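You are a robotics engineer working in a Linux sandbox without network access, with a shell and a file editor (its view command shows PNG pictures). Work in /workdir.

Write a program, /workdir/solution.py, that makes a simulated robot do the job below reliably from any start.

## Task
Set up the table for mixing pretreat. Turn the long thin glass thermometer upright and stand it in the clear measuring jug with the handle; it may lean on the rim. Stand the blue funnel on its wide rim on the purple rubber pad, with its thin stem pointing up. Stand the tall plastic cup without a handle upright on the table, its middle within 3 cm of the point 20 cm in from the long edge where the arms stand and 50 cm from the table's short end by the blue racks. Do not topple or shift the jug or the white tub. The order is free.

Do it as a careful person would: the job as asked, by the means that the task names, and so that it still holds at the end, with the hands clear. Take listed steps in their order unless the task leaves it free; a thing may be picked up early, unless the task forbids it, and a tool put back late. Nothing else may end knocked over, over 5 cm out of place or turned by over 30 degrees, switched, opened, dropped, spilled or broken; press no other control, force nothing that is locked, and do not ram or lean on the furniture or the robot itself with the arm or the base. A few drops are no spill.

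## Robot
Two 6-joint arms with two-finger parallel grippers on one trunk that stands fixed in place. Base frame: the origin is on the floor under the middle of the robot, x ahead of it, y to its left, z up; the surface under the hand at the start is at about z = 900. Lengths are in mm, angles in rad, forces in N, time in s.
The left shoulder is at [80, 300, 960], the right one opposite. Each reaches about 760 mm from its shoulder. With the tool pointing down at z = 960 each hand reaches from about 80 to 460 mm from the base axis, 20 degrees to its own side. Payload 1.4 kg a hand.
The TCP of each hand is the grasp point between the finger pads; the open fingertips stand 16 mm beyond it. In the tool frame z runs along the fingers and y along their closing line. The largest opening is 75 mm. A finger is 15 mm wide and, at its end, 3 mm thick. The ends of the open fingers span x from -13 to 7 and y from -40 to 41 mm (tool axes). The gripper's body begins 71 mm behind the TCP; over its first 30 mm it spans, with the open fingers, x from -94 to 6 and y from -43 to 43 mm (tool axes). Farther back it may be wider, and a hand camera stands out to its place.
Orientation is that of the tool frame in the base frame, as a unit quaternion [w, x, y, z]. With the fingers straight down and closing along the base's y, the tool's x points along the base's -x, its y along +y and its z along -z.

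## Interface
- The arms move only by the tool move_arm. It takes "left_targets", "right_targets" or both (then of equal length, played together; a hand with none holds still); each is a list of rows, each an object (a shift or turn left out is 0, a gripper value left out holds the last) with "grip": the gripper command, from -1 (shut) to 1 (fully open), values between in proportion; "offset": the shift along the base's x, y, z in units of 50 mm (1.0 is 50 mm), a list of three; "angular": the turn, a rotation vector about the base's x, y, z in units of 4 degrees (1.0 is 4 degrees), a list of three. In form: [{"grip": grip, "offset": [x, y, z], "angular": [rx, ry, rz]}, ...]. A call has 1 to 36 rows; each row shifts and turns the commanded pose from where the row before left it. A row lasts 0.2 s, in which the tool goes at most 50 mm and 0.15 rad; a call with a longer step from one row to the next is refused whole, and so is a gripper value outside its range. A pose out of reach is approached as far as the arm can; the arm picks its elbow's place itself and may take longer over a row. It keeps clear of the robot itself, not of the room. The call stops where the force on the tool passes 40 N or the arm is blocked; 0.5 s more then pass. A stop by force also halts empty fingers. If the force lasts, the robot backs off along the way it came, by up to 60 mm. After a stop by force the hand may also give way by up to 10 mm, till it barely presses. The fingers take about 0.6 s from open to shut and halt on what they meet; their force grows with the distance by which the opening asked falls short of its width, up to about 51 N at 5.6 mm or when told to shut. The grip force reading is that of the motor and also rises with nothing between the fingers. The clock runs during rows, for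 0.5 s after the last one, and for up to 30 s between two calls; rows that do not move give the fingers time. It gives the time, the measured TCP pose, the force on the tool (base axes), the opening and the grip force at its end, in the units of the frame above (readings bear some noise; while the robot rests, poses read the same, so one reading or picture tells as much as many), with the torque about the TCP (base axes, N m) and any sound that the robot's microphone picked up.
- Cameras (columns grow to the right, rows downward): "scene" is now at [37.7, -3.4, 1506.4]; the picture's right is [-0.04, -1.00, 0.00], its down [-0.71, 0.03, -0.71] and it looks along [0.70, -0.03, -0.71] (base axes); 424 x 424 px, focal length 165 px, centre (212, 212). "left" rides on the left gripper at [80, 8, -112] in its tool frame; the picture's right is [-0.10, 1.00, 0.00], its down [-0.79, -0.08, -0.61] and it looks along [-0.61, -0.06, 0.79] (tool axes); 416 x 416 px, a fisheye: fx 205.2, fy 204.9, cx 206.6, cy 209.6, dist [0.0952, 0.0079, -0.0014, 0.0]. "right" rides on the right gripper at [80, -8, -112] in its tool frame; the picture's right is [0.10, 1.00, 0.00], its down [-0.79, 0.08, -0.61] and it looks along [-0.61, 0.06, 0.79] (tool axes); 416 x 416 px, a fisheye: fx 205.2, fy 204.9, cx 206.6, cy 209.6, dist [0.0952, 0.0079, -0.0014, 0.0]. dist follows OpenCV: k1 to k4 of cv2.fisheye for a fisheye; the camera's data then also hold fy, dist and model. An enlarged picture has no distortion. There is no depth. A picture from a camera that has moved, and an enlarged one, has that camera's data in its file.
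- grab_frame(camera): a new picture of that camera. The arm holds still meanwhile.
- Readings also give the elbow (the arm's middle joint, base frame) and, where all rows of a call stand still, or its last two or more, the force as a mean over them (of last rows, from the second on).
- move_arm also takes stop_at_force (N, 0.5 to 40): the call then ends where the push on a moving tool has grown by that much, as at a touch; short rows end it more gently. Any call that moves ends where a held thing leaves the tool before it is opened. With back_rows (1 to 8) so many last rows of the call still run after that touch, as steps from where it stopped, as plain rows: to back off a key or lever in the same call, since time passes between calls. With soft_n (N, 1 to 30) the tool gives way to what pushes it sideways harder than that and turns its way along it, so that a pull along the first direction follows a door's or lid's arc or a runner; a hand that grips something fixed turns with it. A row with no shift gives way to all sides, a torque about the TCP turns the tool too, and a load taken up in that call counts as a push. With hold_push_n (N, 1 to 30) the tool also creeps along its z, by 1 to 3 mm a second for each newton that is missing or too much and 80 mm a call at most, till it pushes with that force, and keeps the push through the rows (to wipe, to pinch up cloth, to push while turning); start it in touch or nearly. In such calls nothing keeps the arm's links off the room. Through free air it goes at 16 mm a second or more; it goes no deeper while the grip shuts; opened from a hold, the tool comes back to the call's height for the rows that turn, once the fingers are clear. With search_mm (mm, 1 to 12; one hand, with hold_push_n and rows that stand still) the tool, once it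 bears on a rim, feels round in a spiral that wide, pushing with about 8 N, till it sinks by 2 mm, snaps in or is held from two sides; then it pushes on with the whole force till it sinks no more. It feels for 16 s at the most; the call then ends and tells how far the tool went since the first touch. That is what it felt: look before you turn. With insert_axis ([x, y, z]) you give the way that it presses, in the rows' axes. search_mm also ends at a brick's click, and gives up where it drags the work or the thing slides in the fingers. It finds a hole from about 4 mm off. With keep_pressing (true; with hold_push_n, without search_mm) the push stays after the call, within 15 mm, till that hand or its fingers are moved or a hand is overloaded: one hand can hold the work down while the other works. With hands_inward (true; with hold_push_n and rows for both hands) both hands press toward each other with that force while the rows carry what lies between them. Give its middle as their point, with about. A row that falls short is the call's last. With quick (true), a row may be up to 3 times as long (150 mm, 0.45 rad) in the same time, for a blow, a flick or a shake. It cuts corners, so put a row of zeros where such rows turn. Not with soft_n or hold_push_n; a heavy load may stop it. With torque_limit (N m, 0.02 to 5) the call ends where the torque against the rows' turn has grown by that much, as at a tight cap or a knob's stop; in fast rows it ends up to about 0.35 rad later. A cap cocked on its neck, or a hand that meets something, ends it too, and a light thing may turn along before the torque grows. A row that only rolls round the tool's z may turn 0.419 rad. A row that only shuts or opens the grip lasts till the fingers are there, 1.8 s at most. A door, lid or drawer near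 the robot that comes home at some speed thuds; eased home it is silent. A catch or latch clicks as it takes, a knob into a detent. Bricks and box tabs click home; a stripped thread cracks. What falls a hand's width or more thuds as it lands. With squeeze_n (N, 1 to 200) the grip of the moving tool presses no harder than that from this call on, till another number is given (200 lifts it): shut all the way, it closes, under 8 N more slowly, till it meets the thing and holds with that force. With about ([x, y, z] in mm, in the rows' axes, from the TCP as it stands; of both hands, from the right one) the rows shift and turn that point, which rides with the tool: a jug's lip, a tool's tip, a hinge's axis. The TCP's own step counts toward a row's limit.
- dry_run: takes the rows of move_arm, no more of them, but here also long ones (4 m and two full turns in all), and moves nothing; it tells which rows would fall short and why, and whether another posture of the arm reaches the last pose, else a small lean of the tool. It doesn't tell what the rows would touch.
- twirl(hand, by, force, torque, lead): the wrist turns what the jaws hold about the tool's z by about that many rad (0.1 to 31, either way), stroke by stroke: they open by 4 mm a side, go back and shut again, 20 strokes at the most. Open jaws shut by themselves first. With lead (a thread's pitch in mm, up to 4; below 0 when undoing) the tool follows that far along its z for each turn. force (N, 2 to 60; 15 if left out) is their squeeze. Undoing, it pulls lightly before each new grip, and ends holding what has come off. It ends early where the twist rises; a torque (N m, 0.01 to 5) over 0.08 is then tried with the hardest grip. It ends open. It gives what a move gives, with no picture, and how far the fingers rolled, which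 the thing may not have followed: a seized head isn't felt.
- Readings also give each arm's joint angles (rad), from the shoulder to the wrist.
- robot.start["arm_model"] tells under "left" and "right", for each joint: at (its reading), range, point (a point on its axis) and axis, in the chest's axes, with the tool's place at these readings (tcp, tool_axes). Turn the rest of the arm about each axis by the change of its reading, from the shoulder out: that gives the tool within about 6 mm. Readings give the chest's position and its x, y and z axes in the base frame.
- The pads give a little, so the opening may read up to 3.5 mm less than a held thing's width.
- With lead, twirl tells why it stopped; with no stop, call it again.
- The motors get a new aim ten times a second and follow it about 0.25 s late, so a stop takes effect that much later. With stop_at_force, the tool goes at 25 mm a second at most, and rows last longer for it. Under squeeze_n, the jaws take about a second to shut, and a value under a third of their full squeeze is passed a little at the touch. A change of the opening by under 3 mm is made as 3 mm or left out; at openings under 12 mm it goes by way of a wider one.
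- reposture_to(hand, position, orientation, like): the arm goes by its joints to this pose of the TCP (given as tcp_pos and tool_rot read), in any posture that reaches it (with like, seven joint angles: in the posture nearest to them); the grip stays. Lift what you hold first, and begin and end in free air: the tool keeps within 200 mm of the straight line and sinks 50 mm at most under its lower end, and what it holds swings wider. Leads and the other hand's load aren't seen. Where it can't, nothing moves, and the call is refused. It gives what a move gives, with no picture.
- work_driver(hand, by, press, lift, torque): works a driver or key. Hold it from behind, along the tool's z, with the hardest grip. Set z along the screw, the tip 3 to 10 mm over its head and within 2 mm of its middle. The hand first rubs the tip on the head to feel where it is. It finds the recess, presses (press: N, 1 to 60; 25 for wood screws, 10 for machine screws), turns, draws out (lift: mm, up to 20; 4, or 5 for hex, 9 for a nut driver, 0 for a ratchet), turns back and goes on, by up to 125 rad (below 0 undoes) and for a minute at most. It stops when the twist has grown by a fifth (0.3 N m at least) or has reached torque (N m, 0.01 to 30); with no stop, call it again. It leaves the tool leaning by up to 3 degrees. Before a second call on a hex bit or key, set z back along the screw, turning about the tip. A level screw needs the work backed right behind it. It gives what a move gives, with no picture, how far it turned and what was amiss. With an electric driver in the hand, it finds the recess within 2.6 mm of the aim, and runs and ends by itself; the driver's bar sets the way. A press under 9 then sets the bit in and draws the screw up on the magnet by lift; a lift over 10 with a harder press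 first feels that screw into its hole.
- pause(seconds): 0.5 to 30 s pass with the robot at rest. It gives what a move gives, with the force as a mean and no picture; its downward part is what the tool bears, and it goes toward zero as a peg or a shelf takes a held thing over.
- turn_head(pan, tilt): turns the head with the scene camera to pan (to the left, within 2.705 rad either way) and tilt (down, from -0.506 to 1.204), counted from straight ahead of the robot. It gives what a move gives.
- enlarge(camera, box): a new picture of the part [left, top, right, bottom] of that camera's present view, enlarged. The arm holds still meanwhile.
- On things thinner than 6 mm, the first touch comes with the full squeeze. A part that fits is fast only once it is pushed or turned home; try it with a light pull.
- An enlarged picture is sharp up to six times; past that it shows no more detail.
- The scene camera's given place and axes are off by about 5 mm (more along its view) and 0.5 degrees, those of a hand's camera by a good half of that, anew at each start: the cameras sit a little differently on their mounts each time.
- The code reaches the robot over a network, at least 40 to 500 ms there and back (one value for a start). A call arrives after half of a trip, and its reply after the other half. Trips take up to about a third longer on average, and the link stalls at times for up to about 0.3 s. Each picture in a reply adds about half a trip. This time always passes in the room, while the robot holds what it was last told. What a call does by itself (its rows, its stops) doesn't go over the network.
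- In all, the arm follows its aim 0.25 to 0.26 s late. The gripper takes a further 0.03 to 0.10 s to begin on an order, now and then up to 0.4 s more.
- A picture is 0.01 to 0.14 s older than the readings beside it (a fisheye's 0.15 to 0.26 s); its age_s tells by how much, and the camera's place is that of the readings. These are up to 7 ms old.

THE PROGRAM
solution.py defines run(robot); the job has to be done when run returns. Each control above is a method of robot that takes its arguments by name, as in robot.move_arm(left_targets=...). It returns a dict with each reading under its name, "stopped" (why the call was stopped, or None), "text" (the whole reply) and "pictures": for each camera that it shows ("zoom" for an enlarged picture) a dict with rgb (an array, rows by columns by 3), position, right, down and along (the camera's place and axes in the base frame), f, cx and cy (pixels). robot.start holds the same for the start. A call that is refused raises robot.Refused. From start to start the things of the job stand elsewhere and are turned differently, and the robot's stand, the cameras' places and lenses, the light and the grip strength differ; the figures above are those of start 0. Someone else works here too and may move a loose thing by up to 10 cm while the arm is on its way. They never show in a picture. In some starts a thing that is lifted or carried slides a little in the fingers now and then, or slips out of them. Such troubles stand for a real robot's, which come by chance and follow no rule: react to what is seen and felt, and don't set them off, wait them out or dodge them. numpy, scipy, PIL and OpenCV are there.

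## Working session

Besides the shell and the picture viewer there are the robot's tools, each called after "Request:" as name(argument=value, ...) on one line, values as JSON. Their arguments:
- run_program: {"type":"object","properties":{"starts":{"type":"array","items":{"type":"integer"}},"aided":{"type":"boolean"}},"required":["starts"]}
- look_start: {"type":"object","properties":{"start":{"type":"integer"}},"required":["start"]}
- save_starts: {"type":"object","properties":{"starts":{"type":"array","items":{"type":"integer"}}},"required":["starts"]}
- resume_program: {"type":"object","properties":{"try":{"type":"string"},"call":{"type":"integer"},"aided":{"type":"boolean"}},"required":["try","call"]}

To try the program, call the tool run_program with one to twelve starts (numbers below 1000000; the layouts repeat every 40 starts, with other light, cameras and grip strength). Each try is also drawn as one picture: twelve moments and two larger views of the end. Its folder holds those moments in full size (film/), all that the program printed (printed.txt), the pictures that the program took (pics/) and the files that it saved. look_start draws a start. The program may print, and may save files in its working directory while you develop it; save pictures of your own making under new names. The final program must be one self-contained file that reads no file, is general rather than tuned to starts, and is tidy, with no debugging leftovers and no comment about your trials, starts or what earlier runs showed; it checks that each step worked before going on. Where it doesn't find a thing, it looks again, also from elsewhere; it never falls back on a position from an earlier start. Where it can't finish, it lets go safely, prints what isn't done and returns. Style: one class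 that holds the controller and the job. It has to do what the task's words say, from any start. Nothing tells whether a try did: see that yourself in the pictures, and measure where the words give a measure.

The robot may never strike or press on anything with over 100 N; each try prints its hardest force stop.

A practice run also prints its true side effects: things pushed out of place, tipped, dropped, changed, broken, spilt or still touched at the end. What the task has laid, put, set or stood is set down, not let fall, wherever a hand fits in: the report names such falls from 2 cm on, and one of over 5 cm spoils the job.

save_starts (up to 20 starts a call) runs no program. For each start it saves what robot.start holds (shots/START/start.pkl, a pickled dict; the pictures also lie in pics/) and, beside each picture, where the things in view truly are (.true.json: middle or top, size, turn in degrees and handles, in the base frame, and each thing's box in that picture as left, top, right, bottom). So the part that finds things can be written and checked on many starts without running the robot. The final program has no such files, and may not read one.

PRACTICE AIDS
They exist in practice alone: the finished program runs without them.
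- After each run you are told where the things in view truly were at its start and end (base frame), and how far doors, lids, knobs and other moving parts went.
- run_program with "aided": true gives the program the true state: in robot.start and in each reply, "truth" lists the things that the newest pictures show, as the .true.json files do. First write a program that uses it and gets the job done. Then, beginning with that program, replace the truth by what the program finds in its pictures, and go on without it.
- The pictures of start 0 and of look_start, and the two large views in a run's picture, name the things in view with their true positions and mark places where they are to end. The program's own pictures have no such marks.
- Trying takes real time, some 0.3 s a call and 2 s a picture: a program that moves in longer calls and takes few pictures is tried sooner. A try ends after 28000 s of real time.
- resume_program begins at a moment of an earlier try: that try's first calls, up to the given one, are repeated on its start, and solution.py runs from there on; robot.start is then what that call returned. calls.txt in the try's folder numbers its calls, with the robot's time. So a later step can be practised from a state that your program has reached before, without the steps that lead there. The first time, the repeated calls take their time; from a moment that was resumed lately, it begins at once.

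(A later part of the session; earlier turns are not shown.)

View /workdir/runs/086_start6137/film.png

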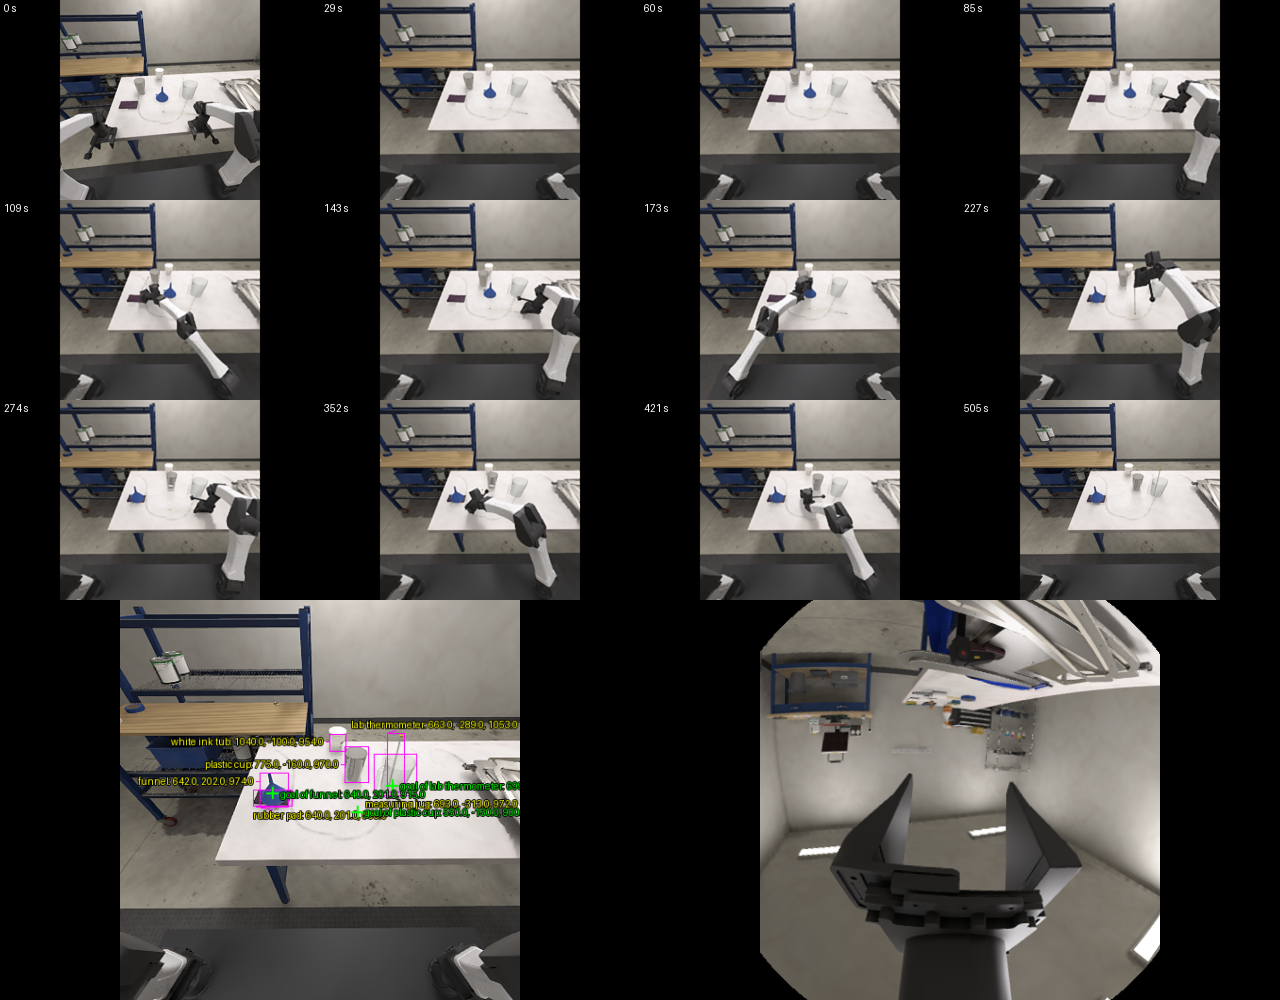

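```bash
cd /workdir/runs/086_start6137 && cat printed.txt && ls . pics film | head -150 && cut -c1-170 calls.txt | head -260
```

```text
Drawing the cup nearer: the left hand does not see the cup where it was
Not done: the cup does not stand on its spot
.:
calls.txt
film
film.png
pics
printed.txt
solution.py

film:
00_0s.png
01_29s.png
02_60s.png
03_85s.png
04_109s.png
05_143s.png
06_173s.png
07_227s.png
08_274s.png
09_352s.png
10_421s.png
11_505s.png

pics:
000_left.json
000_left.png
000_right.json
000_right.png
000_scene.json
000_scene.png
012_scene.json
012_scene.png
013_zoom.json
013_zoom.png
014_zoom.json
014_zoom.png
015_zoom.json
015_zoom.png
017_left.json
017_left.png
022_right.json
022_right.png
026_zoom.json
026_zoom.png
027_zoom.json
027_zoom.png
028_zoom.json
028_zoom.png
032_left.json
032_left.png
034_left.json
034_left.png
038_zoom.json
038_zoom.png
039_zoom.json
039_zoom.png
040_zoom.json
040_zoom.png
044_right.json
044_right.png
046_right.json
046_right.png
054_right.json
054_right.png
064_zoom.json
064_zoom.png
065_zoom.json
065_zoom.png
088_zoom.json
088_zoom.png
089_zoom.json
089_zoom.png
090_zoom.json
090_zoom.png
094_left.json
094_left.png
097_left.json
097_left.png
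104_left.json
104_left.png
106_left.json
106_left.png
118_zoom.json
118_zoom.png
119_zoom.json
119_zoom.png
120_zoom.json
120_zoom.png
123_right.json
123_right.png
125_right.json
125_right.png
131_right.json
131_right.png
138_zoom.json
138_zoom.png
139_zoom.json
139_zoom.png
159_zoom.json
159_zoom.png
160_zoom.json
160_zoom.png
161_zoom.json
161_zoom.png
165_right.json
165_right.png
167_right.json
167_right.png
176_zoom.json
176_zoom.png
177_zoom.json
177_zoom.png
178_zoom.json
178_zoom.png
181_right.json
181_right.png
183_right.json
183_right.png
190_right.json
190_right.png
197_zoom.json
197_zoom.png
198_zoom.json
198_zoom.png
217_zoom.json
217_zoom.png
218_zoom.json
218_zoom.png
219_zoom.json
219_zoom.png
222_right.json
222_right.png
224_right.json
224_right.png
233_zoom.json
233_zoom.png
234_zoom.json
234_zoom.png
235_zoom.json
235_zoom.png
236_zoom.json
236_zoom.png
240_right.json
240_right.png
242_right.json
242_right.png
248_right.json
248_right.png
254_zoom.json
254_zoom.png
255_zoom.json
1 1.6 s move_arm
2 2.8 s move_arm
3 8.9 s move_arm
4 9.7 s reposture_to
5 11.1 s move_arm
6 12.3 s move_arm
7 18.5 s move_arm
8 19.3 s reposture_to
9 20.4 s turn_head
10 20.5 s grab_frame
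11 20.6 s enlarge
12 20.7 s enlarge
13 20.8 s enlarge
14 24.7 s move_arm
15 24.8 s grab_frame
16 29.2 s move_arm
17 30.0 s reposture_to
18 33.8 s move_arm
19 33.8 s grab_frame
20 38.5 s move_arm
21 39.3 s reposture_to
22 39.4 s enlarge
23 39.5 s enlarge
24 39.6 s enlarge
25 42.3 s move_arm
26 48.7 s move_arm
27 48.8 s grab_frame
28 52.4 s move_arm
29 52.5 s grab_frame
30 60.2 s move_arm
31 61.1 s reposture_to
32 61.2 s enlarge
33 61.3 s enlarge
34 61.4 s enlarge
35 64.1 s move_arm
36 68.5 s move_arm
37 68.6 s grab_frame
38 70.2 s move_arm
39 70.2 s grab_frame
40 71.8 s move_arm
41 72.6 s move_arm
42 73.6 s move_arm
43 75.6 s move_arm
44 77.0 s move_arm
45 78.5 s move_arm
46 78.6 s grab_frame
47 82.8 s move_arm
48 84.6 s move_arm
49 94.0 s move_arm
50 101.9 s move_arm
51 104.4 s move_arm
52 104.4 s enlarge
53 104.5 s enlarge
54 105.8 s move_arm
55 109.2 s move_arm
56 111.5 s move_arm
57 115.8 s move_arm
58 117.6 s move_arm
59 127.3 s move_arm
60 135.1 s move_arm
61 138.3 s move_arm
62 139.4 s move_arm
63 141.2 s move_arm
64 143.0 s move_arm
65 144.0 s move_arm
66 145.2 s move_arm
67 146.9 s move_arm
68 151.3 s move_arm
69 152.1 s reposture_to
70 152.2 s enlarge
71 152.3 s enlarge
72 152.4 s enlarge
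73 155.2 s move_arm
74 162.2 s move_arm
75 162.3 s grab_frame
76 164.6 s move_arm
77 165.4 s move_arm
78 165.5 s grab_frame
79 167.3 s move_arm
80 168.2 s move_arm
81 173.0 s move_arm
82 175.0 s move_arm
83 175.9 s move_arm
84 176.0 s grab_frame
85 179.7 s move_arm
86 179.8 s grab_frame
87 181.7 s move_arm
88 182.4 s move_arm
89 184.6 s move_arm
90 186.2 s move_arm
91 187.2 s move_arm
92 188.4 s move_arm
93 190.0 s move_arm
94 195.8 s move_arm
95 196.6 s reposture_to
96 196.6 s enlarge
97 196.7 s enlarge
98 196.8 s enlarge
99 199.4 s move_arm
100 204.0 s move_arm
101 204.0 s grab_frame
102 205.6 s move_arm
103 205.7 s grab_frame
104 207.3 s move_arm
105 209.1 s move_arm
106 210.6 s move_arm
107 212.2 s move_arm
108 212.3 s grab_frame
109 216.3 s move_arm
110 218.1 s move_arm
111 227.3 s move_arm
112 235.0 s move_arm
113 236.8 s move_arm
114 236.9 s enlarge
115 237.0 s enlarge
116 238.2 s move_arm
117 241.4 s move_arm
118 243.8 s move_arm
119 248.2 s move_arm
120 250.0 s move_arm
121 259.1 s move_arm
122 266.9 s move_arm
123 268.1 s move_arm
124 269.3 s move_arm
125 271.1 s move_arm
126 272.6 s move_arm
127 273.6 s move_arm
128 274.8 s move_arm
129 276.6 s move_arm
130 281.1 s move_arm
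131 281.9 s reposture_to
132 282.0 s enlarge
133 282.1 s enlarge
134 282.2 s enlarge
135 284.7 s move_arm
136 291.1 s move_arm
137 291.1 s grab_frame
138 294.6 s move_arm
139 294.7 s grab_frame
140 297.4 s move_arm
141 299.0 s move_arm
142 300.8 s move_arm
143 302.8 s move_arm
144 310.6 s move_arm
145 312.4 s move_arm
146 313.2 s reposture_to
147 313.2 s enlarge
148 313.3 s enlarge
149 313.4 s enlarge
150 316.1 s move_arm
151 320.7 s move_arm
152 320.7 s grab_frame
153 322.3 s move_arm
154 322.4 s grab_frame
155 324.0 s move_arm
156 324.7 s move_arm
157 326.5 s move_arm
158 328.0 s move_arm
159 329.6 s move_arm
160 329.6 s grab_frame
161 333.8 s move_arm
162 335.6 s move_arm
163 344.7 s move_arm
164 352.5 s move_arm
165 355.2 s move_arm
166 355.3 s enlarge
167 355.4 s enlarge
168 356.9 s move_arm
169 360.1 s move_arm
170 362.2 s move_arm
171 365.0 s move_arm
172 366.8 s move_arm
173 376.0 s move_arm
174 383.9 s move_arm
175 385.4 s move_arm
176 386.6 s move_arm
177 388.2 s move_arm
178 389.8 s move_arm
179 390.8 s move_arm
180 391.9 s move_arm
181 393.7 s move_arm
182 398.3 s move_arm
183 399.1 s reposture_to
184 399.1 s enlarge
185 399.2 s enlarge
186 399.4 s enlarge
187 401.9 s move_arm
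188 408.0 s move_arm
189 408.1 s grab_frame
190 412.1 s move_arm
191 412.1 s grab_frame
192 414.8 s move_arm
193 416.6 s move_arm
194 418.6 s move_arm
195 420.6 s move_arm
196 428.4 s move_arm
197 429.9 s move_arm
198 430.7 s reposture_to
199 430.8 s enlarge
200 430.9 s enlarge
201 431.0 s enlarge
202 433.0 s enlarge
203 446.0 s move_arm
204 452.1 s move_arm
205 452.2 s grab_frame
206 453.9 s move_arm
207 453.9 s grab_frame
208 455.7 s move_arm
209 456.5 s move_arm
210 458.1 s move_arm
211 459.1 s move_arm
212 460.2 s move_arm
213 460.3 s grab_frame
214 464.3 s move_arm
215 466.1 s move_arm
216 474.4 s move_arm
217 475.4 s move_arm
218 475.5 s enlarge
219 475.6 s enlarge
220 479.7 s move_arm
221 481.5 s move_arm
222 482.9 s move_arm
223 484.6 s move_arm
224 485.6 s move_arm
225 485.7 s enlarge
226 486.9 s move_arm
227 488.3 s move_arm
228 489.2 s move_arm
229 490.4 s move_arm
230 491.3 s move_arm
231 492.1 s move_arm
232 493.1 s move_arm
233 494.3 s move_arm
234 495.6 s move_arm
235 497.6 s move_arm
236 502.2 s move_arm
237 503.0 s reposture_to
238 503.1 s enlarge
239 503.2 s enlarge
240 503.3 s enlarge
241 504.7 s enlarge
```

```bash
cd /workdir && wc -l src/* && cat src/h_job.py
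```

```text
   107 src/a_head.py
   176 src/b_optics.py
   285 src/c_find.py
   235 src/d_kin.py
   369 src/e_plan.py
   139 src/f_move.py
   323 src/g_look.py
   377 src/h_job.py
  2011 total
    # ------------------------------------------------------------------ the job

    def within_reach(self, transfer, end):
        """Whether the arm, with the play that it has, gets to the transfer's poses at that end ('from' or 'to')."""
        name, hand = transfer['name'], transfer['hand']
        in_jug = end == 'to' and self.stands(name, transfer['place'])
        poses = self.key_poses(name, hand, transfer[end], transfer['grip'], in_jug)
        return all(self.reachable(hand, pose) for pose in poses)

    def revise(self, transfer):
        """Chooses the hand's grip anew, now that the play of its joints is known."""
        name, hand, place = transfer['name'], transfer['hand'], transfer['place']
        source, target = self.site(name, self.scene[name], self.scene), self.site(name, place, self.scene)
        options = [option for option in self.transfers(name, source, target, place) if option['hand'] == hand]
        if not options:
            raise self.Trouble(f'the {hand} hand has no room for a grip')
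        transfer.update(options[0])

    def locate(self, name, hand, doubt):
        """Finds a thing with the hand's camera, and by it where the hand truly is; the origin of the thing's frame."""
        sight = self.sight_rod(hand, doubt) if name == 'rod' else self.sight_turned(hand, name, doubt)
        if sight is None:
            raise self.Trouble(f'the {hand} hand does not see the {name} where it was')
        self.play[hand], self.scene[name] = sight
        return self.origin(self.scene[name])

    def come_near(self, name, hand, pose, opening):
        """Takes the empty hand to short of a pose, where it sees the thing and clears it even if that was moved."""
        offsets = [(35, 35), (30, 50), (25, 70), (60, 50), (90, 50), (120, 50), (120, 80), (10, 20), (0, 0)]
        if name == 'rod':
            offsets[:0] = (25, -5), (15, 0)
        lookouts = self.joints_for(hand, np.array([self.drawn_back(hand, pose, up, back) for up, back in offsets]))
        self.open_to(hand, opening)
        for margin in (MAY_MOVE, 0):
            widened = self.cylinders_of(name, self.scene[name]) + [0, 0, margin, 0, 0]
            cylinders = np.vstack([self.obstacles(self.scene), widened])
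            for q in lookouts[self.clearance(hand, lookouts, cylinders, opening) > 0]:
                path = self.free_path(hand, self.true_joints(hand), q, cylinders, opening)
                if path is not None:
                    return self.follow(hand, path, 0.9)
        raise self.Trouble(f'no clear way for the {hand} arm')

    def line_up(self, transfer):
        """Brings the open hand before the thing, guided by its camera; the pose in which to shut it."""
        name, hand, looks = transfer['name'], transfer['hand'], 0
        for attempt in range(7):
            if looks == 0:
                waiting = self.approach(name, hand, transfer['from'] @ transfer['grip'], transfer['grip'])
                self.come_near(name, hand, waiting, OPENING[name])
            transfer['from'][:3, 3] = self.locate(name, hand, 0.2 if looks else 0.35 if attempt else 0.7)
            looks += 1
            pose = transfer['from'] @ transfer['grip']
            waiting = self.approach(name, hand, pose, transfer['grip'])
            if not (self.within_reach(transfer, 'from') and self.within_reach(transfer, 'to')):
                self.revise(transfer)
                looks = 0
            elif looks > 1 and np.linalg.norm((self.true_pose(hand) - waiting)[:3, 3]) < 6:
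                return pose
            else:
                self.settle(hand, waiting, 3.0, 2)
        raise self.Trouble(f'the {hand} hand cannot line up with the {name}')

    def touch_down(self, hand, pose):
        """Lowers the tool over a pose till the fingertips or their load bear lightly on something; whether they do."""
        for depth in range(0, 43, 6):
            before = self.true_pose(hand)[2, 3]
            self.slide(hand, self.shift(-depth * UP) @ pose, 0.1)
            height = self.true_pose(hand)[2, 3]
            if height > pose[2, 3] - depth + 5 and before - height < 1.5:
                return True
        return False

    def straddle_rod(self, transfer, pose):
        """Sets the fingertips on the table on both sides of the thermometer, and notes where along it they are."""
        hand = transfer['hand']
        self.settle(hand, self.shift(14 * UP) @ pose, 2.5, 2)
        if not self.touch_down(hand, pose):
            raise self.Trouble("the fingers don't find the table")
        height = self.true_pose(hand)[2, 3]
        slopes = (self.tool_pose(hand, self.true_joints(hand) + 0.001 * PLAY_MODES)[:, 2, 3] - height) / 0.001
        self.play[hand] = self.strayed(hand, slopes * (pose[2, 3] - height) / (slopes @ slopes))
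        transfer['from'][:3, 3] = self.locate('rod', hand, 0.3)
        along, across, _ = (np.linalg.inv(transfer['from']) @ self.true_pose(hand) - transfer['grip'])[:3, 3]
        if abs(across) > OPENING['rod'] / 2 - ROD_RADIUS:
            raise self.Trouble('the thermometer is not between the fingers')
        transfer['seen grip'] = self.shift([along, 0, 0]) @ transfer['grip']

    def pick(self, transfer):
        """Takes the thing and lifts it a little."""
        name, hand = transfer['name'], transfer['hand']
        pose = self.line_up(transfer)
        transfer['near'] = True
        if name == 'rod':
            self.straddle_rod(transfer, pose)
        else:
            self.settle(hand, pose, 1.5)
            transfer['seen grip'] = np.linalg.inv(transfer['from']) @ self.true_pose(hand)
        self.shut(hand, SQUEEZE[name])
        transfer['held'] = True
        self.settle(hand, self.lifted(name, hand, transfer['from'] @ transfer['grip']), 5.0, 2)
        self.check_hold(transfer)

    def check_hold(self, transfer):
        """Makes sure that the thing is in the hand, and notes how it sits there."""
        name, hand = transfer['name'], transfer['hand']
        seen = None if name == 'rod' else self.sight_held(hand, name, transfer['seen grip'])
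        if self.width(hand) < 3 and (seen is None or name != 'cup'):
            transfer['held'] = False
            raise self.Trouble(f'the {name} is not in the hand')
        if seen is not None:
            transfer['seen grip'] = seen

    def check_rod(self, transfer):
        """Makes sure that the thermometer hasn't swung in the fingers, and notes how it sits; whether it shows."""
        hand = transfer['hand']
        grip, marks = self.sight_held_rod(hand, transfer['seen grip'], False)
        if 'red' not in marks and (swing := self.sight_swing(hand, transfer['seen grip'])):
            transfer['swing'] = swing
            raise self.Trouble('the thermometer has swung round in the fingers')
        transfer['seen grip'] = grip
        return bool(marks)

    def carry(self, transfer):
        """Takes the lifted thing to above its new place."""
        name, hand, place = transfer['name'], transfer['hand'], transfer['place']
        if not self.within_reach(transfer, 'to'):
            in_jug = self.stands(name, place)
            frames = self.frames_in_jug(place[0]) if in_jug else self.frames_at(name, place)
            cylinders = self.obstacles(self.scene, name)
            (cost,), (transfer['to'],) = self.rate(name, hand, frames, transfer['grip'][None], cylinders, in_jug)
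            if not np.isfinite(cost):
                raise self.Trouble(f'the {hand} hand has no room to set it down')
        path = self.carry_path(transfer, self.scene)
        self.follow(hand, path, CARRY_PACE[name])
        transfer['way back'] = path[::-1]
        self.check_hold(transfer)

    def resting_pose(self, transfer, frame):
        """The tool pose that rests the held thing on its place, as upright as the arm can hold it there."""
        name, hand, grip = transfer['name'], transfer['hand'], transfer['seen grip']
        radius = PROFILE[name][0][0] if name in PROFILE else 0.0
        for share in (1.0, 0.7, 0.4, 0.0):
            pose = self.between(frame @ transfer['grip'], frame @ grip, share)
            thing = pose @ np.linalg.inv(grip)
            askew = np.linalg.norm(np.cross(thing[:3, 2], frame[:3, 2]))
            pose = self.shift(frame[:3, 3] + radius * askew * UP - thing[:3, 3]) @ pose
            q = self.joints_for(hand, self.shift(np.outer([-2, 14], UP)) @ pose)
            if self.clearance(hand, q, self.obstacles(self.scene, name), OPENING[name]).min() > 0:
                break
        return pose

    def set_down(self, transfer, frame):
        """Lowers the thing onto the table or the pad, and lets go."""
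        hand, pose = transfer['hand'], self.resting_pose(transfer, frame)
        self.settle(hand, self.shift(14 * UP) @ pose, 3.0, 1)
        self.touch_down(hand, pose)
        self.let_go(transfer)

    def release(self, transfer, opening):
        """Eases off, so that the arm doesn't spring down on the thing, and opens the hand."""
        hand = transfer['hand']
        self.command(hand, [self.read_pose(hand)], 0.25)
        transfer['held'] = False
        self.open_to(hand, opening)

    def let_go(self, transfer):
        """Opens the hand and draws it off the thing."""
        name, hand = transfer['name'], transfer['hand']
        self.release(transfer, OPENING[name])
        self.settle(hand, self.approach(name, hand, self.true_pose(hand), transfer['grip']), 6.0, 2)
        transfer['near'] = False

    def stand_in_jug(self, transfer):
        """Lowers the thermometer into the jug under the scene camera's eye, and lets it lean on the rim."""
        hand, frame = transfer['hand'], transfer['to'].copy()
        outward = ROD_OFF_MIDDLE * self.unit(frame[:3, 0] * [1, 1, 0])

        def pose_for(height, share):
            frame[:3, 3] = self.scene['jug'] + (JUG_FLOOR + height) * UP + share * outward
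            pose = frame @ transfer['seen grip']
            if not self.reachable(hand, pose):
                pose = self.true_pose(hand)
                pose = self.shift(frame[:3, 3] - (pose @ np.linalg.inv(transfer['seen grip']))[:3, 3]) @ pose
            return pose

        self.sight_again('jug', hand)
        for look in range(5):
            shows = self.check_rod(transfer)
            pose = pose_for(OVER_JUG, 0.0)
            error = (self.true_pose(hand) @ np.linalg.inv(transfer['seen grip']) - frame)[:3]
            if shows and np.hypot(*error[:2, 3]) < 7 + 3 * look and np.linalg.norm(error[:, 0]) < 0.05 + 0.02 * look:
                break
            self.settle(hand, pose, 3.0, 2)
        else:
            raise self.Trouble('the thermometer does not come over the middle of the jug')
        transfer['way back'] = np.vstack([self.true_joints(hand), transfer['way back']])
        self.settle(hand, pose_for(22, 0.4), 3.0, 1)
        if not self.touch_down(hand, pose_for(4, 0.4)) or self.width(hand) < 3:
            raise self.Trouble("the thermometer does not come down on the jug's floor")
        self.command(hand, [self.read_pose(hand)], 0.25)
        height = (self.true_pose(hand) @ np.linalg.inv(transfer['seen grip']))[2, 3] - TABLE_Z - JUG_FLOOR
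        felt_grip = self.shift([height, 0, 0]) @ transfer['seen grip']
        transfer['seen grip'], marks = self.sight_held_rod(hand, felt_grip, True)
        share = 1.0 if len(marks) == 2 else 0.7
        self.slide(hand, self.shift(14 * UP) @ self.true_pose(hand))
        self.settle(hand, pose_for(10, share), 2.0, 2)
        self.settle(hand, pose_for(0, share), 2.0, 2)
        self.release(transfer, 14)
        transfer['near'] = False
        for opening in (24, MAX_OPENING):
            self.open_to(hand, opening)
        ways = [self.true_pose(hand) @ self.shift([0, 0, -back]) for back in (100, 85, 65, 45)]
        self.slide(hand, next((way for way in ways if self.reachable(hand, way)), ways[0]), 0.4)

    def swing_rod(self, transfer, frame):
        """Takes the held thermometer to a frame, if there is a clear way; whether it did."""
        hand, grip = transfer['hand'], transfer['seen grip']
        path = self.low_path(hand, self.true_joints(hand), self.joints_for(hand, frame @ grip),
                             self.obstacles(self.scene, 'rod'), self.load('rod', grip))
        if path is not None:
            self.follow(hand, path, 0.6)
            transfer['way back'] = np.vstack([path[::-1], *transfer.get('way back', ())])
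        return path is not None

    def rake(self, transfer):
        """Draws a thing that the fingers don't reach nearer with the held thermometer."""
        name, hand = transfer['raked'], transfer['hand']
        _, (rake,) = self.rate_rakes(name, hand, transfer['seen grip'][None])
        if rake is None or not self.swing_rod(transfer, rake[0][0]):
            raise self.Trouble(f'it does not get behind the {name}')
        track, _, place = rake
        if self.sight_again(name, hand) > 12:
            raise self.Trouble(f'the {name} has moved')
        if not self.check_rod(transfer):
            raise self.Trouble('it does not show in the hand')
        for frame, pace in zip(track, (0.25, 0.25, 0.12, 0.15, 0.25)):
            self.slide(hand, frame @ transfer['seen grip'], pace)
        self.scene[name] = place

    def lay_aside(self, transfer):
        """Lays the held thermometer back where it was or, if there is no room now, on another free place."""
        hand, cylinders = transfer['hand'], self.obstacles(self.scene, 'rod')
        for place in itertools.chain([self.scene['rod']], self.stopovers('rod', self.scene)):
            (cost,), (frame,) = self.rate('rod', hand, self.frames_at('rod', place), transfer['grip'][None], cylinders)
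            fits = np.isfinite(cost) and self.room_for('rod', place, self.scene) > 0
            if fits and self.swing_rod(transfer, self.lifted('rod', hand, frame)):
                transfer['place'] = place
                return self.set_down(transfer, frame)
        raise self.Trouble('there is no free place for it')

    def lay_swung(self, transfer):
        """Lays a thermometer that has swung in the fingers on a free place; whether there was a way to one."""
        hand, grip, swing = transfer['hand'], transfer['seen grip'], transfer['swing']
        cylinders = self.obstacles(self.scene, 'rod')
        load = np.vstack([self.load('rod', self.swung(grip, swing + doubt)) for doubt in (-0.12, 0.12)])
        for frame, last_grip, q in self.descents(hand, grip, swing):
            path = self.low_path(hand, self.true_joints(hand), q[0], cylinders, load)
            if path is not None:
                self.follow(hand, path, 0.6)
                self.follow(hand, self.through(q[:-1], 0.04), 0.25)
                transfer['grip'] = transfer['seen grip'] = last_grip
                self.set_down(transfer, frame)
                return True
        return False

    def put_back(self, transfer):
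        """Returns a thing that is still in the hand to where it was taken."""
        name, hand = transfer['name'], transfer['hand']
        if 'swing' in transfer and self.lay_swung(transfer):
            return
        if 'way back' in transfer:
            self.follow(hand, self.through([self.true_joints(hand), *transfer['way back']], 0.04), CARRY_PACE[name])
        self.set_down(transfer, transfer['from'])

    def recover(self, transfer):
        """After trouble: sets down what is still held, frees the fingers and takes the hand home."""
        name, hand = transfer['name'], transfer['hand']
        if transfer.get('held'):
            slipped = 'left the tool' in str(self.reading['stopped'])
            if self.width(hand) > 3 or (name == 'cup' and not slipped):     # its wall can be too thin to be felt
                self.back_out(self.put_back, transfer)
            elif name != 'rod':
                landed = self.true_pose(hand) @ np.linalg.inv(transfer['seen grip'])
                self.scene[name] = np.append(landed[:2, 3], TABLE_Z)
        if transfer.get('near'):
            self.back_out(self.let_go, transfer)
        self.back_out(self.go_home, hand)

    def back_out(self, step, subject):
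        try:
            step(subject)
        except self.mishaps as trouble:
            print(f'While backing out: {trouble}')

    def make(self, transfer):
        """Takes one thing to its new place; after trouble, that grip and those near it are trusted less."""
        name, hand = transfer['name'], transfer['hand']
        try:
            self.pick(transfer)
            if 'raked' in transfer:
                self.rake(transfer)
                self.lay_aside(transfer)
            elif self.stands(name, transfer['place']):
                self.carry(transfer)
                self.stand_in_jug(transfer)
            else:
                self.carry(transfer)
                self.set_down(transfer, transfer['to'])
            self.scene[name] = transfer['place']
            self.laid[name].append(transfer['place'])
            self.go_home(hand)
        except self.mishaps as trouble:
            print(f'Moving the {name}: {trouble}')
            apart = np.linalg.norm((self.grips[name] - transfer['grip'])[:, :3, 3], axis=1)
            self.mistrust[name, hand] += 0.7 * (apart < 15)
            self.mistrust[name, hand][transfer['number']] += 0.8
            self.recover(transfer)

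    def draw_nearer(self, sweep):
        """Sweeps a far thing a little nearer, guided by the hand's camera."""
        name, hand, side = sweep['name'], sweep['hand'], sweep['side']
        try:
            self.come_near(name, hand, sweep['poses'][0], 0)
            for look in range(2):
                self.locate(name, hand, 0.2 if look else 0.7)
                sweep = self.best_sweep(name, hand, (side,))
                if sweep is None:
                    self.sweep_limit[name] = self.remoteness(self.scene[name])[0] - 8
                    raise self.Trouble(f'the {hand} hand does not get beside it')
                self.slide(hand, sweep['poses'][look])
            for pose, pace in zip(sweep['poses'][2:], (0.1, 0.12, 0.3)):
                self.slide(hand, pose, pace)
            self.go_home(hand)
        except self.mishaps as trouble:
            print(f'Drawing the {name} nearer: {trouble}')
            self.recover({'name': name, 'hand': hand})

    def choose(self, names):
        """The next transfer for these things; the thermometer stays out of the jug while it may be needed as a rake."""
        far = self.far_ones(names, 10)
        if far and 'rod' in names:
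            others = tuple(name for name in names if name not in (*far, 'rod'))
            if transfer := self.next_rake(far) or self.next_transfer(others):
                return transfer
        return self.next_transfer(names)

    def work(self):
        """Makes one step after the other, with a new look at the table after each."""
        transfers, sweeps = dict.fromkeys(TASKS, MAX_TRANSFERS), dict.fromkeys(FAR, MAX_SWEEPS)
        gauged = {hand: self.gauge(hand) for hand in SIDE}
        while True:
            self.play = dict(gauged)
            self.survey()
            names = tuple(name for name in TASKS if transfers[name] > 0 and name in self.scene
                          and not self.is_done(name))
            if sweep := self.next_sweep([name for name in names if sweeps.get(name)]):
                sweeps[sweep['name']] -= 1
                self.draw_nearer(sweep)
            elif transfer := self.choose(names):
                transfers[transfer['name']] -= 1
                self.make(transfer)
            else:
                return

    def run(self):
        try:
            self.wake()
            self.face_table()
            self.work()
        except self.mishaps as trouble:
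            print(f'Giving up: {trouble}')
        undone = [text for name, text in TASKS.items() if not self.is_done(name)]
        print('Not done: ' + '; '.join(undone) if undone else 'The table is set.')


def run(robot):
    PretreatTable(robot).run()
```

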